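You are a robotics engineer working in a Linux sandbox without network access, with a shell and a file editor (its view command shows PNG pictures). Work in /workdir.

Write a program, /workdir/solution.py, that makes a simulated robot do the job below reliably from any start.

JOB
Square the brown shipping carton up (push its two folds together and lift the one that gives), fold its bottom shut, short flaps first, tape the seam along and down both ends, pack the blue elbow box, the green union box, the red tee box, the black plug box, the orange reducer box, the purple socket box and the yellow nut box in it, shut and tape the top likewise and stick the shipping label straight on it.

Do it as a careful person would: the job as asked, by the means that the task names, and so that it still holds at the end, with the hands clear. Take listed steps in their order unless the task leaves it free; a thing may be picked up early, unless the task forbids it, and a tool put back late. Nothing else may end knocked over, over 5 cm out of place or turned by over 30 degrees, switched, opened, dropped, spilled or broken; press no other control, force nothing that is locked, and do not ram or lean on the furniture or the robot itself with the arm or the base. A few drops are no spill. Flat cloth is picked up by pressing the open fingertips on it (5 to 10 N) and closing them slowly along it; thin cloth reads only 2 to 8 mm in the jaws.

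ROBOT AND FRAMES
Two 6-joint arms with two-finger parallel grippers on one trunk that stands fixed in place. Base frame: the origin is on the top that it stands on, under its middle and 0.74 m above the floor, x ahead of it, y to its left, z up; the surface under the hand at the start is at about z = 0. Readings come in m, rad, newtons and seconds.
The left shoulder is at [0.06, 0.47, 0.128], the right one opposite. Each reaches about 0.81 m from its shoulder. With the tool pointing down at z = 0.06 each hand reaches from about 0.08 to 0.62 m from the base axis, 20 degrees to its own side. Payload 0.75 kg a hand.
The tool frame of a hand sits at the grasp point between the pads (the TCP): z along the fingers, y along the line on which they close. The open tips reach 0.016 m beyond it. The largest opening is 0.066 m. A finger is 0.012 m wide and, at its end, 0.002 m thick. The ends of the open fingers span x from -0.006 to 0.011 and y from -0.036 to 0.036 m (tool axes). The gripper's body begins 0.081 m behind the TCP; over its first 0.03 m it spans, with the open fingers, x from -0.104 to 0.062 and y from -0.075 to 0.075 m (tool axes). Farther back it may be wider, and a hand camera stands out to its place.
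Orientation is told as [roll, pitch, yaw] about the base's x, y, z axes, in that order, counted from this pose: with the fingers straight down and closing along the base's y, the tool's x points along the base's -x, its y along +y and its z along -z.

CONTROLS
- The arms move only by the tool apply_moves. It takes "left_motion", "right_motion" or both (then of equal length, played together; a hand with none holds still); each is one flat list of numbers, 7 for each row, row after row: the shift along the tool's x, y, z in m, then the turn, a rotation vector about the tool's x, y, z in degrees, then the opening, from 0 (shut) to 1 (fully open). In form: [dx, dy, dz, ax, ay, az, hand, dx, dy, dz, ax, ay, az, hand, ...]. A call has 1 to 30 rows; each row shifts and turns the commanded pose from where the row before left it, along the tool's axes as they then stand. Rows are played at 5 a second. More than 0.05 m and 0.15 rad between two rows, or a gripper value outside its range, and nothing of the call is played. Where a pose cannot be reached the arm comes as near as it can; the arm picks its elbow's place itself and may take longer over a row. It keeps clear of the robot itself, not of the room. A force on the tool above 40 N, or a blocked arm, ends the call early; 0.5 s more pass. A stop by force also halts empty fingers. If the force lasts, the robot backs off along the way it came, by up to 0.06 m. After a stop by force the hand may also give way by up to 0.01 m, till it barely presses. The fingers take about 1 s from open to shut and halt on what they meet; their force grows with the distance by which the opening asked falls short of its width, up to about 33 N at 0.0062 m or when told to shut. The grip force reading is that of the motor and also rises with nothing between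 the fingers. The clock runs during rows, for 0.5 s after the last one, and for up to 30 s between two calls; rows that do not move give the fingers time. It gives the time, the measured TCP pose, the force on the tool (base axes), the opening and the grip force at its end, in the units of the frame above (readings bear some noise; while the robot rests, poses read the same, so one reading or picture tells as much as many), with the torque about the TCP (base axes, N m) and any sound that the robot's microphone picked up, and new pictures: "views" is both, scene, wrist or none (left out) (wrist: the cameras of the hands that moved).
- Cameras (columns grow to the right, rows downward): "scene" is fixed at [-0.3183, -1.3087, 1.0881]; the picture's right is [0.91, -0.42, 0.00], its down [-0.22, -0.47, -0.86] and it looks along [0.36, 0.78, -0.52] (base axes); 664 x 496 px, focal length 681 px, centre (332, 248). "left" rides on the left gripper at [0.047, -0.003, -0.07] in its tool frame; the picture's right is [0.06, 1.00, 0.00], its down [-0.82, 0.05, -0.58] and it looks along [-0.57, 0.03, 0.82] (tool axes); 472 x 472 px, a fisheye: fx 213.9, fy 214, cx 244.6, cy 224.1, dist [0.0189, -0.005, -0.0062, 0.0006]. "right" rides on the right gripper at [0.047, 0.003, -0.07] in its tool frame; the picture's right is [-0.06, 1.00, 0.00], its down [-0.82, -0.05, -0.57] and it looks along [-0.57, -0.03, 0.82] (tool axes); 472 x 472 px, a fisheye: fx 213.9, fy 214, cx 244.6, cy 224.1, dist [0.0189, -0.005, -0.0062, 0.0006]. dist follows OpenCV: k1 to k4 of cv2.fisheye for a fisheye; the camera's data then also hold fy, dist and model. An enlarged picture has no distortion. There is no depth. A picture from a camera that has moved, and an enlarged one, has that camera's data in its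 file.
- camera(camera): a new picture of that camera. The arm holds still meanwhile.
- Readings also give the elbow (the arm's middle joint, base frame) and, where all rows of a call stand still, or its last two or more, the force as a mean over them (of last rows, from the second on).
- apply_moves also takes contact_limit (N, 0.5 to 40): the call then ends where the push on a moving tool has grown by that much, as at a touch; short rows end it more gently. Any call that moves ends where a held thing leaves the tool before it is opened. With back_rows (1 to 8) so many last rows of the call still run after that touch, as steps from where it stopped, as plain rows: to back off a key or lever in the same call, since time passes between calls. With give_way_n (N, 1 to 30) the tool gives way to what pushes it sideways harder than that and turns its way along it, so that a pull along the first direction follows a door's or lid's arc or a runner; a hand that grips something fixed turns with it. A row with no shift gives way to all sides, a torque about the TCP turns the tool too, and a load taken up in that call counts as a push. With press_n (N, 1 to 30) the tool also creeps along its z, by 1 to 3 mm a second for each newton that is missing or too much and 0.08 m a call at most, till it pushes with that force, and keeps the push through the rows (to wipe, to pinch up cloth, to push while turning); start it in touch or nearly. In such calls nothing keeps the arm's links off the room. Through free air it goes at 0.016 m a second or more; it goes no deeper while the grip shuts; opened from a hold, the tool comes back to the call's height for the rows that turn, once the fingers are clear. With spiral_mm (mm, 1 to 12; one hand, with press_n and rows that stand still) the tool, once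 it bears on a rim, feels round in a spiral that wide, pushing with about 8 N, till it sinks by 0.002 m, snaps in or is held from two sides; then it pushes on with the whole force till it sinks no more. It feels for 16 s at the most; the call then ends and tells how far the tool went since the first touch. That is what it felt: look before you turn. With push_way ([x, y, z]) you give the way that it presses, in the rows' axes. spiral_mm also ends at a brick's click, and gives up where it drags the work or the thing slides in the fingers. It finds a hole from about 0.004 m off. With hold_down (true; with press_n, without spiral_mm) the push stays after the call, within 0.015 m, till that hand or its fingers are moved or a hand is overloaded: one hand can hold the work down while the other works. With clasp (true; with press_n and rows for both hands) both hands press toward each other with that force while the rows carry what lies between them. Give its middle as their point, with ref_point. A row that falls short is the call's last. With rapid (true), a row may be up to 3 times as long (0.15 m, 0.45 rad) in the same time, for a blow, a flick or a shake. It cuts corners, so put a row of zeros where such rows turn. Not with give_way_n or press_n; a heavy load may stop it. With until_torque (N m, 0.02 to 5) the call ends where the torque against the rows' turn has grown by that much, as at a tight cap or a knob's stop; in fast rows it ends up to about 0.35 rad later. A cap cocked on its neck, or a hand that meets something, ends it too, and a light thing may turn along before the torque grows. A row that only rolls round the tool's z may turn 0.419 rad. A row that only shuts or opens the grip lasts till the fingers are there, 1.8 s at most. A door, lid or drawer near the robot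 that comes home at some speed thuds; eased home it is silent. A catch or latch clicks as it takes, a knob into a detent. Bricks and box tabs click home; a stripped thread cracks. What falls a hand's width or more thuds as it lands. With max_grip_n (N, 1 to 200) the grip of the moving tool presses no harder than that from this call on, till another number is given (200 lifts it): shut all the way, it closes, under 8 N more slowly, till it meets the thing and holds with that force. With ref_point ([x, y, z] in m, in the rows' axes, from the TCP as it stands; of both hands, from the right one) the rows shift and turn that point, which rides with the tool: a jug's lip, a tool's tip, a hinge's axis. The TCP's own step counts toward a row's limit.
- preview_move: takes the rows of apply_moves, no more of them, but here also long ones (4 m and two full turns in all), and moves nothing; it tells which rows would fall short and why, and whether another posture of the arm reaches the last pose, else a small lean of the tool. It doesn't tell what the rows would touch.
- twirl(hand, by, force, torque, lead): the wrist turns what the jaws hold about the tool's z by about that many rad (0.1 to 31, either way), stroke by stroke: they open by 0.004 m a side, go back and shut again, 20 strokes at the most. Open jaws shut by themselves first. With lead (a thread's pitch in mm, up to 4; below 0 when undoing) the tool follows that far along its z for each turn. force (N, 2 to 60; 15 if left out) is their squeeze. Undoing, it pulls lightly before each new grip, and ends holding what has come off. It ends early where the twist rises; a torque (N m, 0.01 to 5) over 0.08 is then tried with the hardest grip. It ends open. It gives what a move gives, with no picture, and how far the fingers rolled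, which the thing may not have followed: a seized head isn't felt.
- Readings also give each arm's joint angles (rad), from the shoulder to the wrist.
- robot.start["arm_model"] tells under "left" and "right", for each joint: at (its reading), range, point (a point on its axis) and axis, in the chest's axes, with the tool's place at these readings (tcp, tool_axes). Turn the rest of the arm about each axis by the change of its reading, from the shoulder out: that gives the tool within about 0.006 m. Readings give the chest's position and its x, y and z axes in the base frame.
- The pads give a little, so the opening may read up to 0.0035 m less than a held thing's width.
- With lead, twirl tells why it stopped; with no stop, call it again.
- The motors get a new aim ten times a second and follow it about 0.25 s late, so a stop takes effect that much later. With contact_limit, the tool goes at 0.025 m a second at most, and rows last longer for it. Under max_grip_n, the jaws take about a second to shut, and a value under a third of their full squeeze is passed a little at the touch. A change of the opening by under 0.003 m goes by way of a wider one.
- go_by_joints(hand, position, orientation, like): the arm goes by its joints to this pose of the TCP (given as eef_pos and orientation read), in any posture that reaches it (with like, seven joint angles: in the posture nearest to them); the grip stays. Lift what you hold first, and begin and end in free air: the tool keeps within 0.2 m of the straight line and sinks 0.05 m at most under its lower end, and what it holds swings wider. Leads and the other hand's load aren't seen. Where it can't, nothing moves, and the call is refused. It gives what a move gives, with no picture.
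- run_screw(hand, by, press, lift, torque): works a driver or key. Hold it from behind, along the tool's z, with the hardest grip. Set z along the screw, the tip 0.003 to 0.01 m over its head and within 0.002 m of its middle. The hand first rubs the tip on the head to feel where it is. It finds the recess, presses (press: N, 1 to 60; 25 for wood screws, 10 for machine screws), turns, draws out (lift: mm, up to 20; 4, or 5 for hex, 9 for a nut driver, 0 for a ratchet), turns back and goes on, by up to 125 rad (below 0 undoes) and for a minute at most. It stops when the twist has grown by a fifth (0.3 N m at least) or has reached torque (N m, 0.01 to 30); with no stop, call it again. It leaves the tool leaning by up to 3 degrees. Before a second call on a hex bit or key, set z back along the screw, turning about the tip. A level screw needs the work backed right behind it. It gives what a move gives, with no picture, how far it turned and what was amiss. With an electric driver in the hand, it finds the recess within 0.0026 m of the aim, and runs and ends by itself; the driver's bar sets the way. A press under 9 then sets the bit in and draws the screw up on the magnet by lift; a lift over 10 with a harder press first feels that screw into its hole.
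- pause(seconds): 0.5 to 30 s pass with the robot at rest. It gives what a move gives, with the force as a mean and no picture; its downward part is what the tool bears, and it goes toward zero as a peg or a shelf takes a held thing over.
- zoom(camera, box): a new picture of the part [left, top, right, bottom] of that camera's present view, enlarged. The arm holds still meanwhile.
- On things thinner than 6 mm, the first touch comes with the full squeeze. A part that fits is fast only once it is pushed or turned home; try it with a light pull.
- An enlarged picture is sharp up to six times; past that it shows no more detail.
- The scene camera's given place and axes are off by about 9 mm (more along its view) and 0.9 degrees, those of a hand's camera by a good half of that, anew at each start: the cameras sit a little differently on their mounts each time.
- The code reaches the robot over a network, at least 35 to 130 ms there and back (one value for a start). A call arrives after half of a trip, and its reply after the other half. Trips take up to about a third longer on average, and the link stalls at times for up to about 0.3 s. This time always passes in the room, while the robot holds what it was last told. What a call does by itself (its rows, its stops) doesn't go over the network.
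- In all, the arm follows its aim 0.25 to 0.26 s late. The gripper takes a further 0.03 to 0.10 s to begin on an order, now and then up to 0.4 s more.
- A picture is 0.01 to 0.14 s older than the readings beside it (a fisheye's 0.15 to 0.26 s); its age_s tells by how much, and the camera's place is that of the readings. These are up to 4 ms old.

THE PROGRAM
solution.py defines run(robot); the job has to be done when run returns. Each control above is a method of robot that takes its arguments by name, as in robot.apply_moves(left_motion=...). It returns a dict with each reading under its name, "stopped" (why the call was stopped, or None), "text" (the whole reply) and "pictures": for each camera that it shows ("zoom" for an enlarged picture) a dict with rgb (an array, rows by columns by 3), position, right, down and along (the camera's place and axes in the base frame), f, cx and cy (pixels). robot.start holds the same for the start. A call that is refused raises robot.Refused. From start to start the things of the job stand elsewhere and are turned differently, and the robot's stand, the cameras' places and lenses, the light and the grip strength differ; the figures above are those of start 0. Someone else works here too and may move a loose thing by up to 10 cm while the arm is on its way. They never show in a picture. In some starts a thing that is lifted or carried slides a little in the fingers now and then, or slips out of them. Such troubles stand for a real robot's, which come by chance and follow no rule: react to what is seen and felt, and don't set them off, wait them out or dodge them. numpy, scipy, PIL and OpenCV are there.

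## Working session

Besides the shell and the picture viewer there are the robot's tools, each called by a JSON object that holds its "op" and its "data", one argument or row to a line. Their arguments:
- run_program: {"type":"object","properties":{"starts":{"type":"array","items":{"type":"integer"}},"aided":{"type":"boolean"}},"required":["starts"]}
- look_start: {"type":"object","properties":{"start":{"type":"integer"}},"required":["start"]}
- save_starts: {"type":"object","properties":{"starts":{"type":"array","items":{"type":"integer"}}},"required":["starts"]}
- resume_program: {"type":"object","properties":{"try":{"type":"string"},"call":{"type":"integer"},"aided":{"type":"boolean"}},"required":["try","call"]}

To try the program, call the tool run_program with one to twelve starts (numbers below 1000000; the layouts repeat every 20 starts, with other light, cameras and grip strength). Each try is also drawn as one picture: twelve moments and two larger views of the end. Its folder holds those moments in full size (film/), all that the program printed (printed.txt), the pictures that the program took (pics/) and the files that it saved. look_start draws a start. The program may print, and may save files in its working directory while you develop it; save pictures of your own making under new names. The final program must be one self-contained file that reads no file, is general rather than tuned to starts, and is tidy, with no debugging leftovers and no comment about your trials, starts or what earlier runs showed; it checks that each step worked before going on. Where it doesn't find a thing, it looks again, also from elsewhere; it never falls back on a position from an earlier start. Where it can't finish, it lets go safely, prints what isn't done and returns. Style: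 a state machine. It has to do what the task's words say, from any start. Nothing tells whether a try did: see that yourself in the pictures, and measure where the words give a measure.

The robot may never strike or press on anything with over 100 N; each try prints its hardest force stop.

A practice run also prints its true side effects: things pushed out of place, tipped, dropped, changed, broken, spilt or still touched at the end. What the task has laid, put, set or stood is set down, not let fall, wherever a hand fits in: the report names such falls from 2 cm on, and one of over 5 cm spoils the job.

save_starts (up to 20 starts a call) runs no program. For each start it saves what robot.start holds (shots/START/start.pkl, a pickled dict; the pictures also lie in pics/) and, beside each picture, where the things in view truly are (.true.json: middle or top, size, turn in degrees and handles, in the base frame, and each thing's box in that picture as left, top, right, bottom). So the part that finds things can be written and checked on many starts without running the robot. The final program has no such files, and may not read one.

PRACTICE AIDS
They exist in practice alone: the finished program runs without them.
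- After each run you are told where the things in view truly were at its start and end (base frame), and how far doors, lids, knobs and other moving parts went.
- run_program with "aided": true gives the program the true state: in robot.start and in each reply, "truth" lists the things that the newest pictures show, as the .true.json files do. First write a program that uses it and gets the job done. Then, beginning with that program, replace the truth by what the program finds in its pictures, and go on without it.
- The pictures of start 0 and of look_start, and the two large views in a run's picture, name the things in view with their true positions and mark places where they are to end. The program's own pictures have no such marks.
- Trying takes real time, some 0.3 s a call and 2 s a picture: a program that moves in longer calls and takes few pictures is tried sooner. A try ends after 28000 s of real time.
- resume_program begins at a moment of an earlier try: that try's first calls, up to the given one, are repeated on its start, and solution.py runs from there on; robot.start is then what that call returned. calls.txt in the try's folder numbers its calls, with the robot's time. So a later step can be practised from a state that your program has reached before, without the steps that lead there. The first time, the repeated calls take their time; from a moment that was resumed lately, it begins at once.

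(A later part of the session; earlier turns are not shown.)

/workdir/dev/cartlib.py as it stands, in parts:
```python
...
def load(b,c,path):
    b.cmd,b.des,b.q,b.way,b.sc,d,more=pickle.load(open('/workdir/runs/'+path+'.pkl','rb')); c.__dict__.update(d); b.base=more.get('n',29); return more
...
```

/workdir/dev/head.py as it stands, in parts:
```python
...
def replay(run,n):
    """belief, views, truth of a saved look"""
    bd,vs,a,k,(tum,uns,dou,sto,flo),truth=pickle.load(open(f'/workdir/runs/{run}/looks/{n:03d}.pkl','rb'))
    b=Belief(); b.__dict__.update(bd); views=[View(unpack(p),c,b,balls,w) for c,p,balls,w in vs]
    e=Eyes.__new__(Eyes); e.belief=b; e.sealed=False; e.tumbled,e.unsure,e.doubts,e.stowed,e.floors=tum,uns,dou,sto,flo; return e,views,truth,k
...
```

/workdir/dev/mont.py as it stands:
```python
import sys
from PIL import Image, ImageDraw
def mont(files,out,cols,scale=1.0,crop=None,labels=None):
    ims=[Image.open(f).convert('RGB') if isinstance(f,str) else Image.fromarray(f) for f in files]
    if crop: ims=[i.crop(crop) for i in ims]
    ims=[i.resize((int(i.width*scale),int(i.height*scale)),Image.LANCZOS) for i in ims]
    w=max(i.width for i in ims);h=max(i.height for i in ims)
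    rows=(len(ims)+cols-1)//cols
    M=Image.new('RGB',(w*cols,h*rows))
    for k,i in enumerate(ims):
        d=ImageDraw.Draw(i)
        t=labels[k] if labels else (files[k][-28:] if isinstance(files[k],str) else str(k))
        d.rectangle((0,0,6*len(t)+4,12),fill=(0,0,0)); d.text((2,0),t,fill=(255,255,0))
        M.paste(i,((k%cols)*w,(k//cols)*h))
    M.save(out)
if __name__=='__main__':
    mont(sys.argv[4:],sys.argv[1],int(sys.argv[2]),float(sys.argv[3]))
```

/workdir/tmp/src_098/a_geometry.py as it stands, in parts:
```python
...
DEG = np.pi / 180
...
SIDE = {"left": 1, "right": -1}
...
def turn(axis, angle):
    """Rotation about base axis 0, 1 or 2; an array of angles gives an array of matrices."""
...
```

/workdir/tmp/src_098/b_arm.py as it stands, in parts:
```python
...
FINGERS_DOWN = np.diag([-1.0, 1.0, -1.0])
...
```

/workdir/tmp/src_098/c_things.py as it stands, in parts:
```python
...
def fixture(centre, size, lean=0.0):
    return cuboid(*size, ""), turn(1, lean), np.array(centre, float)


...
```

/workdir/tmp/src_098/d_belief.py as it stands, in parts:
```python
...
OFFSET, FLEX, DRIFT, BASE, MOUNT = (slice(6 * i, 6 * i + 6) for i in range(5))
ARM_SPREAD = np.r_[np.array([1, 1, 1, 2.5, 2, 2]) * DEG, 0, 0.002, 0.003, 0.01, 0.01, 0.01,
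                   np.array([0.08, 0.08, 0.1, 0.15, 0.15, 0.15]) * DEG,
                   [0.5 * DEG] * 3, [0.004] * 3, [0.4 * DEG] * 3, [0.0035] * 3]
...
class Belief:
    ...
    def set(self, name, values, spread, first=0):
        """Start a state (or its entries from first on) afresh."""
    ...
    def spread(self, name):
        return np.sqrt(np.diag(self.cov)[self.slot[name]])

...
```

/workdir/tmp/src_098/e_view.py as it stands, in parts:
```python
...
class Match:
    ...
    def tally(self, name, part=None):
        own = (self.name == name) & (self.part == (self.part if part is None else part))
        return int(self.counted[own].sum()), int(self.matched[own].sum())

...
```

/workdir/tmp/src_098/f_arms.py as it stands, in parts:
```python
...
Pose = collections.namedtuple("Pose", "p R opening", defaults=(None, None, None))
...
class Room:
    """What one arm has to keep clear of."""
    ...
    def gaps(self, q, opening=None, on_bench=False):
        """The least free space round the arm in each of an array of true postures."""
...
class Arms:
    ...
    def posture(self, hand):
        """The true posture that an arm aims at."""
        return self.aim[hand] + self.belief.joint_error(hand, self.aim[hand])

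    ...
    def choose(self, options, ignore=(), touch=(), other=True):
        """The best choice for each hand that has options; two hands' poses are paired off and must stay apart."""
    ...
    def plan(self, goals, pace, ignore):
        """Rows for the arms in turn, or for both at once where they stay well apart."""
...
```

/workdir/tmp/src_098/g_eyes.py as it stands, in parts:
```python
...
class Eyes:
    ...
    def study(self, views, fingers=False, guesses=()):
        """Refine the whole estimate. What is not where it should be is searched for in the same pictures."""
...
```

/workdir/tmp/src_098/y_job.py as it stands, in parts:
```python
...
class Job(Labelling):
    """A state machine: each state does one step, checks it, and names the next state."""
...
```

View /workdir/runs/099_start110/film.png

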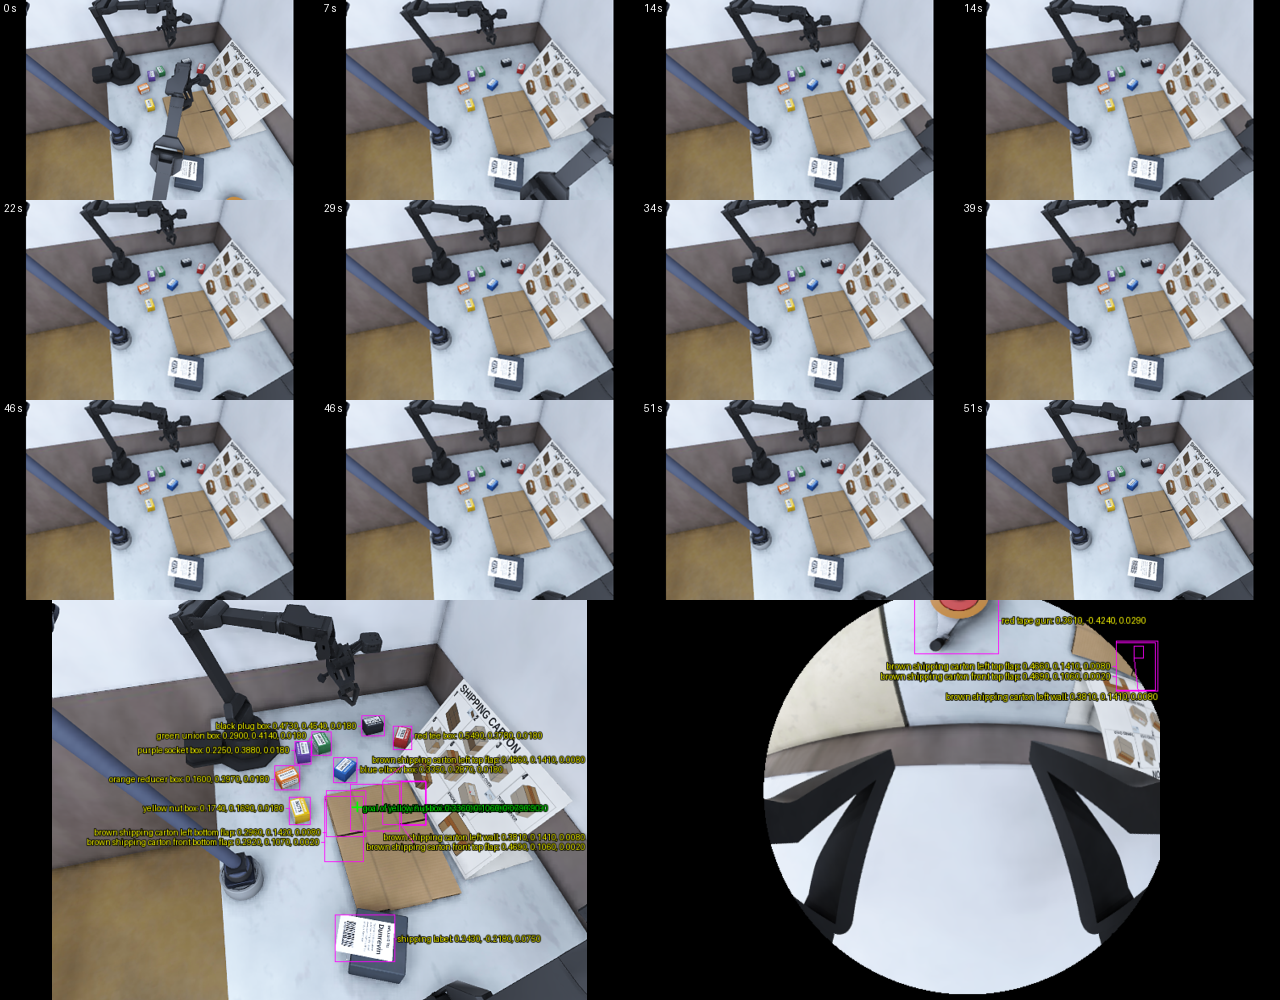

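```bash
cd /workdir; cat dev/head.py | head -80; sed -n 1,60p dev/mocklib.py; head -c 1500 runs/099_start110/ft.txt; cat src/b_arm.py | sed -n 1,118p
```

```text
import sys,os,glob,json,pickle
os.environ['OPENBLAS_NUM_THREADS']='1'
for _f in sorted(glob.glob('/workdir/src/[a-z]_*.py')): exec(compile(open(_f).read(),_f,'exec'))
def replay(run,n):
    """belief, views, truth of a saved look"""
    bd,vs,a,k,(tum,uns,dou,sto,flo),truth=pickle.load(open(f'/workdir/runs/{run}/looks/{n:03d}.pkl','rb'))
    b=Belief(); b.__dict__.update(bd); views=[View(unpack(p),c,b,balls,w) for c,p,balls,w in vs]
    e=Eyes.__new__(Eyes); e.belief=b; e.sealed=False; e.tumbled,e.unsure,e.doubts,e.stowed,e.floors=tum,uns,dou,sto,flo; return e,views,truth,k
def looks(run): return sorted(int(os.path.basename(f)[:3]) for f in glob.glob(f'/workdir/runs/{run}/looks/*.pkl'))
def sheet(ims,cols,path='/workdir/tmp/m1.png'):
    h=max(i.shape[0] for i in ims); w=max(i.shape[1] for i in ims); out=np.zeros((h*((len(ims)+cols-1)//cols),w*cols,3),'u1')
    for k,i in enumerate(ims): out[k//cols*h:k//cols*h+i.shape[0],k%cols*w:k%cols*w+i.shape[1]]=i
    cv2.imwrite(path,out[...,::-1])
def crop(v,P,r=0.07,n=160,text=''):
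    u=v.pixels(np.array(P,float)); s=v.focal[0]*r/norm(P-v.p); g=np.stack(np.meshgrid(np.linspace(-s,s,n),np.linspace(-s,s,n)),-1)+u
    im=np.ascontiguousarray(np.clip(v.sample(g)*205,0,255).astype('u1')); cv2.putText(im,text,(2,12),0,0.45,(255,255,0),1); return im
"""kinematic mock: python3 dev/mock2.py start..."""
import sys,os,glob,json,pickle
os.environ['OPENBLAS_NUM_THREADS']='1'
for _f in sorted(glob.glob('/workdir/src/[a-z]_*.py')): exec(compile(open(_f).read(),_f,'exec'))
class Refused(Exception): pass
class Mock:
    mock=1; Refused=Refused
    def __init__(s,n):
        s.number=n; s.start=pickle.load(open(f'/workdir/shots/{n}/start.pkl','rb')); s.q={h:read_joints(s.start,h) for h in HANDS}; s.cmd={h:read_pose(s.start,h) for h in HANDS}; s.o={h:0.066 for h in HANDS}; s.t=0
    def reply(s):
        r={'stopped':None,'text':'heard: rip snap' if D.job.state=='tape' else '','time_s':s.t}
        for h in HANDS:
            q=D.job.arms.aim[h]; p,R=forward(h,q); st=as_state(p,R@FINGERS_DOWN); w=s.o[h]; fn=[f.name for f in traceback.extract_stack()]
            if w<0.001:
                held=D.job.belief.held_by(h)
                w=0.04 if held in BOXES or 'pick_box' in fn and h=='left' else 0 if held=='label' else 0.022 if held=='gun' or 'pick_gun' in fn and h=='right' else 0.003 if 'stand_up' in fn else 0
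            r.update({h+'_eef_pos':p,h+'_orientation':st[[4,5,3]],h+'_width':w,h+'_contact_force':[0,-25,0],h+'_joint angles':np.insert(q*([-1,1,1,-1,1,-1] if h=='left' else 1),2,0)})
        return r
    def apply_moves(s,**k):
        for h in HANDS:
            if h+'_motion' in k:
                m=np.reshape(k[h+'_motion'],(-1,7)); assert len(m)<=30 and np.linalg.norm(m[:,:3],axis=1).max()<=0.05 and np.linalg.norm(m[:,3:6],axis=1).max()*DEG<=0.15; s.o[h]=m[-1,6]*0.066; n=len(m)
        s.t+=n*0.2+0.6; return s.reply()
    def pause(s,seconds): s.t+=seconds; return s.reply()
    def go_by_joints(s,**k): return s.reply()
class Yes(Match):
    def confirms(s,*a,**k): return True
    def tally(s,*a,**k): return 100,100
def mstudy(s,views,**k): D.spy.pics+=len(views); s.unsure.clear(); return Yes()
def msurvey(j):
    n=D.start; T={}; rng=np.random.default_rng(n+100*int(os.environ.get('MSEED',0))); b=j.belief
    for f in glob.glob(f'/workdir/shots/{n}/pics/*.true.json'): T.update({t['name']:t for t in json.load(open(f))['things']})
    for h in HANDS: b[h][:]=rng.normal(size=30)*ARM_SPREAD*0.8
    L=T['shipping label']; y=L['yaw']; b.set('feeder',[*(np.array(L['centre'])+0.026*heading(y+90))[:2],0.0365,y*DEG,0,0],JUST_FOUND)
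    g=T.get('red tape gun',dict(centre=[0.4,-0.45,0.029],yaw=rng.uniform(-13,22))); b.set('gun',[*g['centre'],g['yaw']*DEG,0,0],JUST_FOUND)
    c=T[PRE]; m=np.array(c['centre'])+0.075*heading(c['yaw']); b.set('carton',lying_carton(m,c['yaw']*DEG,2*DEG),np.full(15,0.001))
    far=placed(rim(0.37,0.254,0),place_of(b['carton']))[:,0].max(); b.set('leaflet',[max(0.47,far+0.015,*[t['centre'][0]+0.05 for n_,t in T.items() if n_.endswith('box') and t['centre'][1]<0.25]),0.03,0,0,0,30*DEG],JUST_FOUND)
    for k,name in enumerate(BOXES):
        t=next((t for n_,t in T.items() if n_.startswith(name) and n_.endswith('box')),None)
        if t: b.set(name,[*t['centre'],t['yaw']*DEG,0,0],JUST_FOUND)
    for name in BOXES:
        if name not in b:
            b.set(name,[0.1,0.25,0.018,1,0,0],JUST_FOUND); b[name][[0,1,3]]=j.free_spots(name,[plot(BENCH_MIDDLE,0,0.1,0.1)])[0]*[1,1,DEG]
    j.arms.walls[1]=[.63,.585,.635,.585,.585,.635,.635,.635,.605,.635,.635,.585,.635,.635,.635,.585,.685,.628,.635,.585][n]-0.002
    j.rest(*HANDS)
snap=lambda *a,**k:None
Eyes.look=Eyes.close_up=lambda s,*a,**k:None; Eyes.study=mstudy; Job.survey=msurvey; Job.label_on_feeder=lambda *a:False; Handwork.bear_down=lambda *a,**k:None
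exec(open('/workdir/dev/mock_extra.py').read())

def setup(n,place=(0.33,0,-62),upright=False,upper=(0,0,0,0)):
    os.makedirs('/workdir/tmp/mock/x',exist_ok=True); os.chdir('/workdir/tmp/mock/x'); D.start=n; D.spy=Spy(Mock(n)); D.job=j=Job(D.spy); msurvey(j); b=j.belief
    for h in HANDS: b[h][:]=0
    b.absent.update(BOXES); j.goal_place=np.array(place,float)
    b.set('carton',np.r_[place[:2],ON_BOTTOM if upright else ON_FLAPS,place[2]*DEG,0,0,88*DEG,np.array(upper)*DEG,np.full(4,90*DEG*upright)],np.full(15,1e-3)); return j
def why(j,h,stages,ignore=(),touch=('carton',)):
    a=j.arms; names=[(n,k) for n,ps in stages.items() for k in range(len(ps))]; poses=[p for ps in stages.values() for p in ps]; room=Room(a,h,ignore,touch,other=False); out=[]
    for q in a.postures_for(h,poses[0]):
        path=[q]
        for p in poses[1:]:
            path.append(a.solve(h,p,path[-1]))
2 0 0.0 -0.211 -0.405 1.972 0.079 1.234 -0.223 1.0 -1.0 1.0 1.0 -1.0 1.0 8.9 -3.3 6.4 -0.01 0.37 0.0
4 1 0.0 0.377 0.778 0.031 -0.091 2.211 0.323 -1.0 -1.0 1.0 -1.0 -1.0 -1.0 3.4 1.0 3.6 -0.01 -0.22 -0.04
5 1 0.0 0.377 0.778 0.031 -0.091 2.211 0.323 1.0 1.0 -1.0 1.0 1.0 1.0 3.1 1.9 3.0 -0.03 -0.22 -0.05
7 0 0.0 -0.447 -0.337 1.918 0.157 1.25 -0.473 -1.0 1.0 -1.0 1.0 1.0 -1.0 -7.5 5.2 -7.6 -0.18 -0.22 -0.07
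8 1 0.0 0.307 0.691 0.063 -0.101 2.197 0.237 -1.0 -1.0 1.0 1.0 -1.0 -1.0 -8.2 -2.8 -12.9 -0.09 0.27 -0.01
9 1 0.0 0.307 0.691 0.065 -0.101 2.197 0.237 1.0 1.0 -1.0 1.0 1.0 1.0 -8.7 -3.0 -12.4 -0.08 0.29 -0.01
10 0 0.0 -0.48 -0.363 1.698 0.161 1.478 -0.464 -1.0 -0.59 -1.0 0.22 1.0 1.0 0.9 1.0 -7.3 -0.25 -0.19 -0.03
12 0 0.0 -0.213 -0.408 1.974 0.073 1.23 -0.223 1.0 -1.0 1.0 -1.0 -1.0 1.0 8.3 -4.3 6.6 0.09 0.26 0.02
13 1 0.0 0.185 0.592 0.047 -0.079 2.206 0.131 -1.0 -1.0 1.0 1.0 -1.0 -1.0 -6.1 0.4 -9.6 -0.08 0.21 -0.08
14 1 0.0 0.185 0.592 0.047 -0.079 2.206 0.131 1.0 1.0 -1.0 -1.0 1.0 1.0 2.1 0.4 -0.2 -0.04 0.0 -0.03
16 0 0.0 -0.442 -0.34 1.92 0.155 1.248 -0.466 -1.0 1.0 -1.0 1.0 1.0 -1.0 -7.4 4.9 -7.9 -0.14 -0.23 -0.07
18 1 0.0 0.192 0.565 0.03 -0.086 2.213 0.138 1.0 -1.0 1.0 1.0 -1.0 1.0 -0.6 0.2 -0.3 -0.03 -0.15 -0.02
19 1 0.0 0.183 0.59 0.033 -0.079 2.199 0.127 -1.0 1.0 1.0 1.0 -1.0 -1.0 9.3 2.4 14.3 -0.03 -0.19 -0.11
20 0 0.0 -0.476 -0.365 1.698 0.161 1.475 -0.459 -1.0 -0.66 -1.0 0.21 1.0 1.0 1.0 0.7 -7.3 -0.17 -0.22 -0.02
22 0 0.0 -0.218 -0.386 1.759 0.073 1.428 -0.216# ---------------------------------------------------------------- arm model

ELBOW_AT = np.array([0.0596, 0.0, 0.3])
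UPPER_ARM, FOREARM, HAND_LENGTH = norm(ELBOW_AT), 0.3, 0.1997
ELBOW_BEND = np.arctan2(ELBOW_AT[0], ELBOW_AT[2])
JOINT_AXES = (2, 1, 1, 2, 1, 2)
JOINT_LOW = np.array([-3.054, -1.815, 0.035, -3.054, -1.832, -3.054])
JOINT_HIGH = np.array([3.054, 1.2217, 3.106, 3.054, 2.199, 3.054])
SHOULDER_TORQUE = 10.95
SHOULDER = {h: np.array([0.06, 0.47 * SIDE[h], 0.128]) for h in HANDS}
FINGERS_DOWN = np.diag([-1.0, 1.0, -1.0])
FINGERS_LEVEL = frame(X, Y)
HALF_ROLL = np.diag([-1.0, -1.0, 1.0])
TIP = 0.016
FULL_OPENING = 0.066


def links(hand, q):
    """Elbow, wrist, TCP and the frame after each joint, for one posture or an array of them."""
    q = np.asarray(q, float)
    frames = [turn(2, q[..., 0])]
    for j in range(1, 6):
        frames.append(frames[-1] @ turn(JOINT_AXES[j], q[..., j]))
    elbow = SHOULDER[hand] + frames[1] @ ELBOW_AT
    wrist = elbow + FOREARM * frames[2][..., 2]
    return elbow, wrist, wrist + HAND_LENGTH * frames[5][..., 2], frames


def forward(hand, q):
    _, _, tcp, frames = links(hand, q)
    return tcp, frames[5]


def postures(hand, p, R):
    """The two postures (wrist bent either way) that give a TCP pose, or each of an array of poses; none if out of reach."""
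    x, y, z = (p - HAND_LENGTH * R[..., 2] - SHOULDER[hand]).T
    out = np.hypot(x, y)
    dist = np.hypot(out, z)
    if not 0.08 < dist.min() <= dist.max() < UPPER_ARM + FOREARM:
        return []
    bend = np.arccos((dist ** 2 - UPPER_ARM ** 2 - FOREARM ** 2) / (2 * UPPER_ARM * FOREARM))
    lift = np.arctan2(out, z) - ELBOW_BEND - np.arctan2(FOREARM * np.sin(bend), UPPER_ARM + FOREARM * np.cos(bend))
    arm = [np.arctan2(y, x), lift, bend + ELBOW_BEND]
    M = (turn(1, -lift - arm[2]) @ turn(2, -arm[0]) @ R).T
    a, b, c = np.arctan2(M[2, 1], M[2, 0]), np.arccos(np.clip(M[2, 2], -1, 1)), np.arctan2(M[1, 2], -M[0, 2])
    return [np.array(arm + [a, b, c]).T, np.array(arm + [wrap(a + np.pi), -b, wrap(c + np.pi)]).T]


def inverse(hand, p, R, near):
    return min(postures(hand, p, R), key=lambda q: np.abs(q - near).sum(), default=None)


def joint_margin(q):
    return np.minimum(q - JOINT_LOW, JOINT_HIGH - q).min(axis=-1)


def gravity_torques(hand, q, load=0.0):
    elbow, wrist, tcp, frames = links(hand, q)
    R, shoulder = frames[5], SHOULDER[hand]
    masses = [(0.8, (shoulder + elbow) / 2, 1), (0.7, (elbow + wrist) / 2, 2),
              (0.9, wrist + R @ [-0.01, 0, 0.08], 5), (load, tcp + R @ [0.07, 0, -0.03], 5)]
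    torques = np.zeros(np.shape(q))
    for j, pivot in enumerate((shoulder, shoulder, elbow, wrist, wrist, wrist)):
        moment = sum(mass * (centre - pivot) for mass, centre, last in masses if last >= j)
        axis = frames[j][..., JOINT_AXES[j]]
        torques[..., j] = 9.81 * (moment[..., 0] * axis[..., 1] - moment[..., 1] * axis[..., 0])
    return torques


def joint_lag(torques, way):
    """How far the joints come to rest from their aim, by load and last direction of travel."""
    t = torques
    rising = np.array([-4, -4.3 + t[1], -6.5 + 0.83 * t[2], -5, -5.5 + 6 * t[4], -4.5])
    falling = np.array([4, 11.1 + 4.7 * t[1], 1.2 + 3.8 * t[2], 5, 5.8 + 6 * t[4], 4.2])
    return (rising * (1 + way) + falling * (1 - way)) / 2000


FINGER_BALLS = np.array([[0.004, 0.002, 0.010, 0.006], [0.004, 0.007, -0.008, 0.011],
                         [0.004, 0.015, -0.032, 0.018], [0.004, 0.021, -0.06, 0.023]])
BODY_BALLS = np.array([[0, 0.055, -0.1, 0.021], [0, -0.055, -0.1, 0.021], [0, 0.02, -0.104, 0.025],
                       [0, -0.02, -0.104, 0.025], [0.044, 0, -0.088, 0.019], [-0.045, 0, -0.11, 0.027],
                       [-0.079, 0, -0.108, 0.026], [0, 0, -0.148, 0.037]])
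UPPER_BALLS, ARM_BALLS, FINGERS, LOAD = 3, 10, slice(10, 18), slice(26, None)


def arm_balls(hand, q, opening, carried=()):
    """Balls (x, y, z, radius) that cover an arm, its hand and what it holds, for an array of postures."""
    elbow, wrist, tcp, frames = links(hand, np.atleast_2d(q))
    own = np.vstack([FINGER_BALLS, FINGER_BALLS * [1, -1, 1, 1], BODY_BALLS, *carried])
    apart = np.outer(np.r_[[0.5] * 4, [-0.5] * 4, np.zeros(len(own) - 8)], Y)
    local = own[:, :3] + np.reshape(opening, (-1, 1, 1)) * apart
    centres = [SHOULDER[hand] + t * frames[1][..., 2] for t in (0.09, 0.16, 0.23)]
    centres += [elbow + frames[1] @ [-0.04, side, 0] for side in (-0.022, 0.022)]
    centres += [elbow + t * (wrist - elbow) for t in np.linspace(0.12, 1, 5)]
    centres = np.concatenate([np.stack(centres, axis=1), tcp[:, None] + local @ frames[5].transpose(0, 2, 1)], axis=1)
    radii = np.r_[0.03, 0.028, 0.028, 0.04, 0.04, 0.04, 0.033, 0.033, 0.036, 0.04, own[:, 3]]
    return np.concatenate([centres, np.broadcast_to(radii[:, None], centres.shape[:2] + (1,))], axis=2)


def ball_gaps(a, b):
    """Least gap between two sets of balls, per posture."""
    gaps = np.linalg.norm(a[:, :, None, :3] - b[:, None, :, :3], axis=3) - a[:, :, None, 3] - b[:, None, :, 3]
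    return gaps.min(axis=(1, 2))


def read_pose(reply, hand):
    roll, pitch, yaw = reply[hand + "_orientation"]
    R = turn(2, yaw) @ turn(1, pitch) @ turn(0, roll) @ FINGERS_DOWN
    return np.array(reply[hand + "_eef_pos"], float), R


def read_joints(reply, hand):
    q = np.array(reply[hand + "_joint angles"], float)[[0, 1, 3, 4, 5, 6]]
    if hand == "left":
        q[[0, 3, 5]] *= -1
    return q
```

{"op": "save_starts", "data": {
  "starts": [110,111,104,102]
}}

```text
shots/110: start.pkl, pics/000_scene.true.json, pics/000_right.true.json, pics/000_left.true.json
shots/111: start.pkl, pics/000_scene.true.json, pics/000_right.true.json, pics/000_left.true.json
shots/104: start.pkl, pics/000_scene.true.json, pics/000_right.true.json, pics/000_left.true.json
shots/102: start.pkl, pics/000_scene.true.json, pics/000_right.true.json, pics/000_left.true.json
```

```bash
cd /workdir; cat > tmp/t1.py <<'E'
exec(open('/workdir/dev/head.py').read())
np.set_printoptions(precision=3,suppress=True,linewidth=200)
for n in (110,10,111):
    s=pickle.load(open(f'/workdir/shots/{n}/start.pkl','rb'))
    print(n,{k:v for k,v in s.items() if k.startswith('right') and ('pos' in k or 'joint' in k or 'orient' in k)})
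class R:
    class Refused(Exception): pass
    start=pickle.load(open(f'/workdir/shots/110/start.pkl','rb'))
j=Job(R())
a=j.arms
a.keep_out = [fixture((0.4, 0, 0), (0.7, 1.4, 0.2)), fixture((0.58, 0.03, 0.15), (0.2, 0.6, 0.3))]
print(a.aim, a.command['right'])
h='right'
spots = [(0.01 * k, [Pose(np.array([x, y * SIDE[h], z]), turn(1, -lean * DEG) @ FINGERS_DOWN, a.opening[h])])
                     for k, (z, x, y, lean) in enumerate(itertools.product((0.24, 0.3), (0.36, 0.3), (0.42, 0.36), (20, 45)))]
c=a.choose({h:spots},other=False)[h]; print(c.start, Room(a,h).gaps(a.posture(h)))
pl=a.plan({h:c.start},1.0,())
print(pl[0][h])
E
python3 tmp/t1.py; sed -n 1,12p runs/098_start110/calls.txt; cat runs/098_start110/printed.txt | head -20
```

```text
110 {'right_eef_pos': [0.2892, 0.0135, 0.2061], 'right_orientation': [-0.014, 0.007, 0.004], 'right_joint angles': [1.127, 0.922, 0.0, 0.148, 0.002, 2.087, 1.126]}
10 {'right_eef_pos': [0.3959, -0.4695, 0.2048], 'right_orientation': [0.0, 0.011, -0.002], 'right_joint angles': [0.002, -0.068, 0.0, 1.728, 0.0, 1.492, 0.002]}
111 {'right_eef_pos': [0.3959, -0.4701, 0.2051], 'right_orientation': [-0.002, 0.008, 0.004], 'right_joint angles': [0.0, -0.068, 0.0, 1.728, -0.002, 1.491, -0.003]}
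{'left': array([-0.299, -0.25 ,  1.745,  0.   ,  1.657, -0.299]), 'right': array([1.127, 0.922, 0.148, 0.002, 2.087, 1.126])} (array([0.289, 0.013, 0.206]), array([[-1.   , -0.004, -0.007],
       [-0.004,  1.   , -0.014],
       [ 0.007, -0.014, -1.   ]]))
[ 0.213 -0.403  1.973 -0.077  1.231  0.226] [0.023]
[[ 1.094  0.875  0.213 -0.001  2.056  1.094]
 [ 1.028  0.779  0.345 -0.006  1.995  1.029]
 [ 0.961  0.682  0.479 -0.012  1.932  0.963]
 [ 0.894  0.584  0.614 -0.018  1.869  0.896]
 [ 0.825  0.484  0.751 -0.024  1.804  0.829]
 [ 0.755  0.383  0.89  -0.03   1.739  0.76 ]
 [ 0.685  0.281  1.03  -0.036  1.673  0.691]
 [ 0.614  0.178  1.172 -0.042  1.607  0.621]
 [ 0.542  0.074  1.316 -0.048  1.539  0.55 ]
 [ 0.469 -0.032  1.461 -0.055  1.471  0.478]
 [ 0.396 -0.137  1.607 -0.061  1.403  0.406]
 [ 0.323 -0.244  1.753 -0.067  1.334  0.334]
 [ 0.249 -0.35   1.9   -0.073  1.265  0.262]
 [ 0.213 -0.403  1.973 -0.077  1.231  0.226]]
1 0.8 s go_by_joints
2 2.2 s apply_moves
3 3.1 s go_by_joints
4 7.0 s apply_moves
5 7.8 s apply_moves
6 8.6 s go_by_joints
7 9.8 s apply_moves
8 13.3 s apply_moves
9 14.1 s apply_moves
10 15.5 s apply_moves
11 16.3 s go_by_joints
12 17.7 s apply_moves
survey: an arm met something on its way
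survey: an arm met something on its way
survey: an arm met something on its way
survey: an arm met something on its way
make_room: there is no room to work on the carton
make_room: there is no room to open the carton
make_room: there is no room to open the carton
make_room: there is no room to open the carton
make_room: there is no room to work on the carton
Not done: square the carton, fold the bottom, tape the bottom, pack the boxes, fold the top, tape the top, stick the label on straight and flat
```

```bash
cd /workdir; cat src/d_belief.py; grep -n "class ColourMap" -A48 src/e_view.py; grep -n "^class Match" -A110 src/e_view.py
```

```text
# ---------------------------------------------------------------- estimate

OFFSET, FLEX, DRIFT, BASE, MOUNT = (slice(6 * i, 6 * i + 6) for i in range(5))
ARM_SPREAD = np.r_[np.array([1, 1, 1, 2.5, 2, 2]) * DEG, 0, 0.002, 0.003, 0.01, 0.01, 0.01,
                   np.array([0.08, 0.08, 0.1, 0.15, 0.15, 0.15]) * DEG,
                   [0.5 * DEG] * 3, [0.004] * 3, [0.4 * DEG] * 3, [0.0035] * 3]
CAMERA_AT = {h: np.array([0.047, -0.003 * SIDE[h], -0.0695]) for h in HANDS}
CAMERA_AXES = {h: frame([-0.574, 0.0344 * SIDE[h], 0.818], [-0.819, 0.049 * SIDE[h], -0.575]) for h in HANDS}


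def twists(axes, points):
    """Columns (spin, shift at the origin) for turning about each axis through its point."""
    return np.vstack([np.transpose(axes), np.cross(points, axes).T])


def free_twists(R, p):
    """Columns for turning about, and then shifting along, the axes R at the point p."""
    return np.hstack([twists(R.T, np.tile(p, (3, 1))), np.vstack([np.zeros((3, 3)), R])])


class Belief:
    """One Gaussian over the things' states, the arms' reading errors and the cameras' mounts."""

    def __init__(self):
        self.mean, self.cov, self.slot = np.zeros(0), np.zeros((0, 0)), {}
        self.holder = {}
        self.load = {h: 0.0 for h in HANDS}
        self.read = {h: np.zeros(6) for h in HANDS}
        self.absent = set()
        for name in THINGS:
            size = {"carton": LOWER + 4, "label": 5 + Label.STRIPS}.get(name, 6)
            self.set(name, np.zeros(size), np.zeros(size))
        self.absent = set(THINGS)
        for h in HANDS:
            self.set(h, np.zeros(len(ARM_SPREAD)), ARM_SPREAD)
            self.set(h + " fingers", [FULL_OPENING], [0.0003])
            self.holder[h + " fingers"] = h
        self.set("scene", np.zeros(6), [0.8 * DEG] * 3 + [0.009] * 3)

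    def __getitem__(self, name):
        return self.mean[self.slot[name]]

    def __contains__(self, name):
        return name in self.slot and name not in self.absent

    def things(self):
        return [name for name in self.slot if name in MODELS and name not in self.absent]

    def set(self, name, values, spread, first=0):
        """Start a state (or its entries from first on) afresh."""
        if name not in self.slot:
            self.slot[name] = slice(len(self.mean), len(self.mean) + len(values))
            self.mean, self.cov = np.pad(self.mean, (0, len(values))), np.pad(self.cov, (0, len(values)))
        self.absent.discard(name)
        i = self.slot[name].start + first + np.arange(len(values))
        self.mean[i] = values
        self.cov[i, :] = self.cov[:, i] = 0
        self.cov[i, i] = np.square(spread)

    def loosen(self, name, spread, first=0):
        i = self.slot[name].start + first + np.arange(len(spread))
        self.cov[i, i] += np.square(spread)

    def stretch(self, name, direction):
        """Allow for one more unknown change, which moves the first entries of a state together."""
        i = self.slot[name].start + np.arange(len(direction))
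        self.cov[np.ix_(i, i)] += np.outer(direction, direction)

    def tie(self, name, eye, twists):
        """A thing found on the bench in one picture is off by as much as that picture's camera."""
        p, i = self[name][:3], self.slot[name].start + np.arange(4)
        shift, sight = np.cross(twists[:3].T, p).T + twists[3:], p - eye
        G = np.vstack([shift - np.outer(sight / min(sight[2], -0.3 * norm(sight)), shift[2]), twists[2]]) * [[1], [1], [0], [1]]
        shared = G @ self.cov
        self.cov[i, :] += shared
        self.cov[:, i] += shared.T
        self.cov[np.ix_(i, i)] += shared @ G.T

    def take_up(self, name, hand, spread):
        """From now on a thing's state is told in a hand's tool frame."""
        (p, R), (tool_p, tool_R) = self.pose(name), self.tool(hand)
        self.set(name, as_state((p - tool_p) @ tool_R, tool_R.T @ R), spread)
        self.holder[name], self.load[hand] = hand, MASS.get(name, 0.0)

    def let_go(self, name, spread):
        self.set(name, as_state(*self.pose(name)), spread)
        self.load[self.holder.pop(name)] = 0.0

    def held_by(self, hand):
        return next((name for name, holder in self.holder.items() if holder == hand and name in THINGS), None)

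    def spread(self, name):
        return np.sqrt(np.diag(self.cov)[self.slot[name]])

    def note_posture(self, hand, q):
        """The part of an arm's error that no model explains fades as its joints travel."""
        keep = np.exp(-np.abs(q - self.read[hand]).sum() / 1.5)
        i = np.arange(len(self.mean))[self.slot[hand]][DRIFT]
        self.mean[i] *= keep
        self.cov[i, :] *= keep
        self.cov[:, i] *= keep
        self.cov[i, i] += (1 - keep ** 2) * ARM_SPREAD[DRIFT] ** 2
        self.read[hand] = q

    def joint_error(self, hand, q):
        """True minus read joint angles."""
        e = self[hand]
        return e[OFFSET] + e[FLEX] * gravity_torques(hand, q, self.load[hand]) + e[DRIFT]

    def base(self, hand):
        """Turn and shift that take the arm's nominal place to its true one."""
        e = self[hand][BASE]
        R = rot(e[:3])
        return R, SHOULDER[hand] + e[3:] - R @ SHOULDER[hand]

    def true_joints(self, hand):
        return self.read[hand] + self.joint_error(hand, self.read[hand])

    def tool(self, hand):
        """The true pose of a TCP."""
        p, R = forward(hand, self.true_joints(hand))
        base_R, base_p = self.base(hand)
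        return base_R @ p + base_p, base_R @ R

    def tool_twists(self, hand):
        """How the true tool moves with every entry of the estimate."""
        elbow, wrist, _, frames = links(hand, self.true_joints(hand))
        joints = twists([F[:, k] for F, k in zip(frames, JOINT_AXES)], [SHOULDER[hand]] * 2 + [elbow] + [wrist] * 3)
        J = np.zeros((6, len(self.mean)))
        own = J[:, self.slot[hand]]
        own[:, OFFSET] = own[:, DRIFT] = joints
        own[:, FLEX] = joints * gravity_torques(hand, self.read[hand], self.load[hand])
        own[:, BASE] = free_twists(np.eye(3), SHOULDER[hand])
        return J

    def parts(self, name, state=None):
        """Axes and centres of a thing's solids in the base frame."""
        axes, centres = MODELS[name].place(self[name] if state is None else state)
        if name in self.holder:
            p, R = self.tool(self.holder[name])
            return R @ axes, p + centres @ R.T
        return axes, centres

    def pose(self, name):
        p, R = self[name][:3].copy(), attitude(self[name])
        if name in self.holder:
            tool_p, tool_R = self.tool(self.holder[name])
            return tool_p + tool_R @ p, tool_R @ R
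        return p, R

    def solids(self, names):
        return [part for name in names for part in zip(MODELS[name].solids, *self.parts(name))]

    @contextlib.contextmanager
    def supposing(self):
        """Whatever is changed within is taken back afterwards."""
        before, kept = self.snapshot(), (dict(self.holder), dict(self.load), set(self.absent))
        try:
            yield
        finally:
            self.restore(before)
            self.holder, self.load, self.absent = kept

    def snapshot(self):
        return self.mean.copy(), self.cov.copy()

    def restore(self, snapshot):
        self.mean, self.cov = snapshot[0].copy(), snapshot[1].copy()


317:class ColourMap:
318-    """Where a picture speaks for (+1) or against (-1) a thing, and where it cannot tell (0)."""
319-
320-    CELL = 4
321-
322-    def __init__(self, view, name):
323-        self.view, self.name, belief = view, name, view.belief
324-        self.grid = np.stack(np.meshgrid(*(np.arange(1.5, n, self.CELL) for n in view.size)), axis=-1)
325-        self.rays = view.rays(self.grid.reshape(-1, 2))
326-        others = belief.solids([n for n in belief.things() if n != name]) + FIXTURES
327-        self.depth = cast(view.p, self.rays, others)[0]
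328-        self.depth[behind_balls(view.p, view.p + 2 * self.rays, view.balls) | ~view.shows(self.grid).ravel()] = 0
329-        self.to_bench = np.where(self.rays[:, 2] < -0.02, -view.p[2] / np.minimum(self.rays[:, 2], -0.02), 9)
330-        self.free = (self.depth > self.to_bench - 0.03).reshape(self.grid.shape[:2])
331-        self.maps = {}
332-
333-    def enlarge(self, cells):
334-        return cv2.resize(cells.astype(np.float32), None, fx=self.CELL, fy=self.CELL)[:self.view.size[1], :self.view.size[0]]
335-
336-    def __getitem__(self, colour):
337-        if colour not in self.maps:
338-            rgb = self.view.rgb
339-            like = likeness(rgb, colour)
340-            if colour in ("black", "slate"):
341-                like *= self.enlarge(cv2.erode(self.free.astype(np.uint8), np.ones((3, 3), np.uint8)))
342-            if self.name in BOXES:
343-                like = self.filled(like)
344-            known = np.maximum(like, 1 - robot_likeness(rgb)) * self.enlarge(self.depth.reshape(self.free.shape) > 0)
345-            self.maps[colour] = cv2.GaussianBlur((2 * like - 1) * known, (0, 0), 1.0)
346-        return self.maps[colour]
347-
348-    @staticmethod
349-    def filled(like):
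350-        """A box's colour, spread over the white labels that it surrounds."""
351-        mask = cv2.morphologyEx((like > 0.4).astype(np.uint8), cv2.MORPH_CLOSE, np.ones((7, 7), np.uint8))
352-        for contour in cv2.findContours(mask, cv2.RETR_EXTERNAL, cv2.CHAIN_APPROX_SIMPLE)[0]:
353-            cv2.fillConvexPoly(mask, cv2.convexHull(contour), 1)
354-        return mask.astype(np.float32)
355-
356-    def patches(self, colour, height, beyond=0.0):
357-        """Place at a height, and area, of the free patches of a colour on the bench."""
358-        mask = (self.view.sample(self.grid, self[colour]) > 0.2) & self.free
359-        _, _, stats, centres = cv2.connectedComponentsWithStats(mask.astype(np.uint8))
360-        rays = self.view.rays(centres[1:] * self.CELL + 1.5)
361-        reach = (height - self.view.p[2]) / np.minimum(rays[:, 2], -1e-3)
362-        areas = stats[1:, cv2.CC_STAT_AREA] * (self.CELL * reach / self.view.focal[0]) ** 2
363-        return [(p, area) for p, area in zip(self.view.p + reach[:, None] * rays, areas)
364-                if -0.05 < p[0] < 0.68 + beyond and abs(p[1]) < 0.62 + beyond]
365-
246:class Match:
247-    """Which outline points of a fit could be seen, and which of them met an edge in the picture."""
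248-
249-    def __init__(self, name=(), part=(), counted=(), matched=()):
250-        self.name, self.part = np.array(name, str), np.array(part, int)
251-        self.counted, self.matched = np.array(counted, bool), np.array(matched, bool)
252-
253-    def tally(self, name, part=None):
254-        own = (self.name == name) & (self.part == (self.part if part is None else part))
255-        return int(self.counted[own].sum()), int(self.matched[own].sum())
256-
257-    def confirms(self, name, part=None, least=10):
258-        seen, matched = self.tally(name, part)
259-        return matched >= least and matched >= (0.4 if name == "label" else 0.6) * seen
260-
261-    def denies(self, name, part=None):
262-        seen, matched = self.tally(name, part)
263-        return seen >= 14 and matched < (0.3 if name == "label" else 0.45) * seen
264-
265-    def doubts(self, name):
266-        seen, matched = self.tally(name)
267-        return seen >= 30 and matched < 0.75 * seen
268-
269-    def flaws(self, name):
270-        """The parts of a thing that are plainly in view and do not fit."""
271-        return [part for part in np.unique(self.part[self.name == name])
272-                if self.denies(name, part) and self.tally(name, part)[0] >= 16]
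273-
274-
275-def fit_edges(views, names, rounds=4):
276-    """Refine the estimate with pictures (one per camera at the most) by the outlines of some things."""
277-    belief = views[0].belief
278-    start = belief.mean.copy()
279-    for freedom in np.geomspace(1, 0.05, rounds):
280-        for view in views:
281-            view.place()
282-        outlines = [o for o in (Outline(view, names) for view in views) if len(o.point)]
283-        if not outlines:
284-            belief.mean = start
285-            return Match()
286-        name, part, share, alike = (np.concatenate([getattr(o, k) for o in outlines])
287-                                    for k in ("name", "part", "share", "alike"))
288-        grain = np.concatenate([np.hypot(0.45, 0.0008 * o.view.focal[0] / o.dist) for o in outlines])
289-        J = np.vstack([o.jacobian() for o in outlines])
290-        used = np.flatnonzero(J.any(axis=0))
291-        J, prior = J[:, used], belief.cov[np.ix_(used, used)]
292-        doubt = np.minimum(freedom * np.sqrt(((J @ prior) * J).sum(axis=1)), 22)
293-        window = int(np.clip(2.5 * doubt.max(), 6, 50))
294-        offsets, strength, hidden = (np.concatenate(column) for column in zip(*(o.search(window) for o in outlines)))
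295-        so_far, shift = J @ (belief.mean - start)[used], np.zeros(len(J))
296-        for cooling in (1, 1, 0.7, 0.5, 0.35, 0.25):
297-            width = np.hypot(1.3 * grain, cooling * doubt)[:, None]
298-            vote = strength * np.exp(-0.5 * ((offsets - shift[:, None]) / width) ** 2)
299-            total = vote.sum(axis=1) + 1e-9
300-            target = (vote * offsets).sum(axis=1) / total
301-            weight = total / (total + 0.12) * share / (grain ** 2 + (0.4 * cooling * doubt) ** 2)
302-            information = (J.T * weight) @ J
303-            spread = np.eye(len(used)) + information @ prior
304-            pull = np.linalg.solve(spread, J.T @ (weight * (target + so_far)))
305-            shift = J @ (prior @ pull) - so_far
306-        belief.mean = start + belief.cov[:, used] @ pull
307-    cov = belief.cov - belief.cov[:, used] @ np.linalg.solve(spread, information) @ belief.cov[used]
308-    belief.cov = (cov + cov.T) / 2
309-    for view in views:
310-        view.place()
311-    matched = ((strength > 0.15) & (np.abs(offsets - shift[:, None]) < 1 + 1.5 * grain[:, None])).any(axis=1)
312-    match = Match(name, part, matched | (~hidden & ~alike), matched)
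313-    match.outlines = outlines
314-    return match
315-
316-
317-class ColourMap:
318-    """Where a picture speaks for (+1) or against (-1) a thing, and where it cannot tell (0)."""
319-
320-    CELL = 4
321-
322-    def __init__(self, view, name):
323-        self.view, self.name, belief = view, name, view.belief
324-        self.grid = np.stack(np.meshgrid(*(np.arange(1.5, n, self.CELL) for n in view.size)), axis=-1)
325-        self.rays = view.rays(self.grid.reshape(-1, 2))
326-        others = belief.solids([n for n in belief.things() if n != name]) + FIXTURES
327-        self.depth = cast(view.p, self.rays, others)[0]
328-        self.depth[behind_balls(view.p, view.p + 2 * self.rays, view.balls) | ~view.shows(self.grid).ravel()] = 0
329-        self.to_bench = np.where(self.rays[:, 2] < -0.02, -view.p[2] / np.minimum(self.rays[:, 2], -0.02), 9)
330-        self.free = (self.depth > self.to_bench - 0.03).reshape(self.grid.shape[:2])
331-        self.maps = {}
332-
333-    def enlarge(self, cells):
334-        return cv2.resize(cells.astype(np.float32), None, fx=self.CELL, fy=self.CELL)[:self.view.size[1], :self.view.size[0]]
335-
336-    def __getitem__(self, colour):
337-        if colour not in self.maps:
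338-            rgb = self.view.rgb
339-            like = likeness(rgb, colour)
340-            if colour in ("black", "slate"):
341-                like *= self.enlarge(cv2.erode(self.free.astype(np.uint8), np.ones((3, 3), np.uint8)))
342-            if self.name in BOXES:
343-                like = self.filled(like)
344-            known = np.maximum(like, 1 - robot_likeness(rgb)) * self.enlarge(self.depth.reshape(self.free.shape) > 0)
345-            self.maps[colour] = cv2.GaussianBlur((2 * like - 1) * known, (0, 0), 1.0)
346-        return self.maps[colour]
347-
348-    @staticmethod
349-    def filled(like):
350-        """A box's colour, spread over the white labels that it surrounds."""
351-        mask = cv2.morphologyEx((like > 0.4).astype(np.uint8), cv2.MORPH_CLOSE, np.ones((7, 7), np.uint8))
352-        for contour in cv2.findContours(mask, cv2.RETR_EXTERNAL, cv2.CHAIN_APPROX_SIMPLE)[0]:
353-            cv2.fillConvexPoly(mask, cv2.convexHull(contour), 1)
354-        return mask.astype(np.float32)
355-
356-    def patches(self, colour, height, beyond=0.0):
```

```bash
cd /workdir; ls runs/099_start111 runs/099_start111/looks | head -60 | tr '\n' ' '; sed -n 1,45p runs/099_start111/log.txt | cut -c1-330
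```

```text
runs/099_start111: calls.txt ck_047_make_room.pkl ck_138_square.pkl film film.png ft.txt log.txt looks pics printed.txt solution.py  runs/099_start111/looks: 007.pkl 007_l.jpg 010.pkl 010_l.jpg 013.pkl 013_l.jpg 016.pkl 016_l.jpg 019.pkl 019_l.jpg 021.pkl 021_l.jpg 023.pkl 023_l.jpg 025.pkl 025_l.jpg 027.pkl 027_l.jpg 030.pkl 030_r.jpg 032.pkl 032_r.jpg 034.pkl 034_r.jpg 037.pkl 037_r.jpg 039.pkl 039_r.jpg 041.pkl 041_r.jpg 043.pkl 043_r.jpg 045.pkl 045_r.jpg 047.pkl 047_s.jpg 050.pkl 050_l.jpg 050_s.jpg 054.pkl 054_l.jpg 056.pkl 056_l.jpg 060.pkl 060_l.jpg 064.pkl #0 t0 ===== survey cpu 1 pics 0 real 0
#5 t4    found carton [361  42   7] [-84.  90.   0.]
#5 t4    found gun [ 461 -466   29] [ 3.  0. -0.]
#5 t4    found feeder [ 403 -256   37] [-100.    0.    0.]
#5 t4    found blue [361 323  18] [111.   0.  -0.]
#5 t4    found green [273 496  18] [ 6. -0. -0.]
#5 t4    found red [140  82  18] [-14.  -0.  -0.]
#5 t4    found purple [147 202  18] [232.  -0.  -0.]
#5 t4    found yellow [463 347  18] [-20.  -0.  -0.]
#5 t4   go l 0.97  q[-0.9  0.3  1.2 -0.   1.6  0. ]
#7 t8 look l 0.2s car 101/101 UNSURE ['red']
#7 t8    found red [139  50  18] [-12.   0.  -0.]
#7 t8    found orange [550 217  18] [-8.  0.  0.]
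#10 t17 look l 0.1s car 94/94 UNSURE ['red']
#13 t25    found purple [145 161  18] [52.  0. -0.]
#13 t25 look l 0.2s car 102/108 
#13 t25    found leaflet [524 -57   0] [ 1.  0. 30.]
#16 t34 look l 0.1s car 91/105 gun 10/17 
#19 t42 look l 0.1s car 96/98 pur 5/10 
#21 t48 look l 0.1s car 105/105 gun 17/27 
#21 t48   go l 0.67  q[-1.4 -0.2  2.1  0.   1.5 -0. ]
#23 t52 look l 0.1s car 41/44 
#23 t52    found black [232 350  18] [175.  -0.   0.]
#23 t52    wall [0.665 0.585]
#23 t52   go l 0.89  q[-0.5 -0.2  1.9  0.   1.7 -0. ]
#25 t56 look l 0.1s car 56/57 
#25 t56    wall [0.665 0.59 ]
#25 t56   go l 0.89  q[-0.4 -0.3  2.   0.   1.2  0. ]
#27 t57 look l 0.1s car 44/45 
#27 t57    wall [0.665 0.588]
#28 t59   go r 0.97  q[ 1.   0.5  1.  -0.   1.7  0. ]
#30 t62 look r 0.2s red 6/8[,9,11,0] rf 31/56 UNSURE ['feeder']
#32 t68 look r 0.3s  UNSURE ['carton', 'feeder']
#34 t73 look r 0.5s bla 2/9[,2,18,0] UNSURE ['carton', 'feeder']
#37 t83 look r 0.2s gun 8/15 UNSURE ['carton', 'feeder']
#39 t88 look r 0.5s  UNSURE ['carton', 'feeder']
#41 t96 look r 0.5s fee 0/13 UNSURE ['carton', 'feeder']
#41 t96   go r 0.92  q[ 0.6 -0.6  2.  -0.   1.6  0.1]
#43 t101 look r 0.1s car 0/11 rf 11/56 UNSURE ['carton', 'feeder']
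#43 t101   go r 0.99  q[ 0.4  0.1  1.4 -0.   1.6  0. ]
#45 t103 look r 0.2s car 0/8 rf 28/56 UNSURE ['carton', 'feeder', 'gun']
#47 t105 look s 0.1s car 51/51 gun 45/53[22,18,0] blu 13/18[,3,20,0] gre 11/16[,0,19,0] red 17/22[,8,15,0] bla 19/24[,2,19,0] ora 11/15[,6,23,0] pur 15/20[,5,15,0] yel 12/16[,4,23,0] 
#47 t105 ===== make_room cpu 10 pics 19 real 150
#47 t105    place ('fold', 'tape') [  0.33  -0.04 -50.  ] [0.79, 0.96] 1.0s
#47 t105    flat place [  0.364   0.024 -82.948] [   0.3     0.02 -100.  ]
```

```bash
cd /workdir; python3 dev/mont.py tmp/m1.png 2 1.0 runs/099_start111/looks/030_r.jpg runs/099_start111/looks/032_r.jpg runs/099_start111/looks/007_l.jpg runs/099_start111/looks/034_r.jpg; cat > tmp/t1.py <<'E'
exec(open('/workdir/dev/head.py').read())
np.set_printoptions(precision=2,suppress=True,linewidth=200)
e,views,truth,k=replay('099_start111',30)
b=e.belief
print(b['right'][:6]/DEG, b['left'][:6]/DEG, b['left'][BASE], b['carton'][:4], b.spread('carton')[:4])
m=e.study(views,**k)
for n in set(m.name): print(n,m.tally(n))
print(b['right'][:6]/DEG, b['right'][BASE]*1000, b['right'][MOUNT]*1000)
print(b['right']/np.maximum(ARM_SPREAD,1e-9))
E
python3 tmp/t1.py
```

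```text
[0. 0. 0. 0. 0. 0.] [-0.08  0.75 -0.09  1.23  1.93  3.49] [-0.01  0.   -0.    0.    0.    0.  ] [ 0.35  0.01  0.01 -1.46] [0.01 0.01 0.   0.01]
orange (4, 4)
leaflet (7, 7)
carton (2, 0)
purple (6, 4)
red (8, 6)
right fingers (56, 31)
yellow (4, 4)
blue (2, 2)
[-2.38  1.49  1.26  4.29 -6.19  1.73] [ -0.76   9.89 -10.37  -1.33  -7.49  -9.12] [-2.01 -7.44  0.25 -0.08 -4.87  1.59]
[-2.38  1.49  1.26  1.71 -3.1   0.86  0.    1.26  0.8  -0.   -0.08  0.   -0.19  0.12  0.13  0.1  -0.23  0.06 -0.09  1.13 -1.19 -0.33 -1.87 -2.28 -0.29 -1.07  0.04 -0.02 -1.39  0.45]
```

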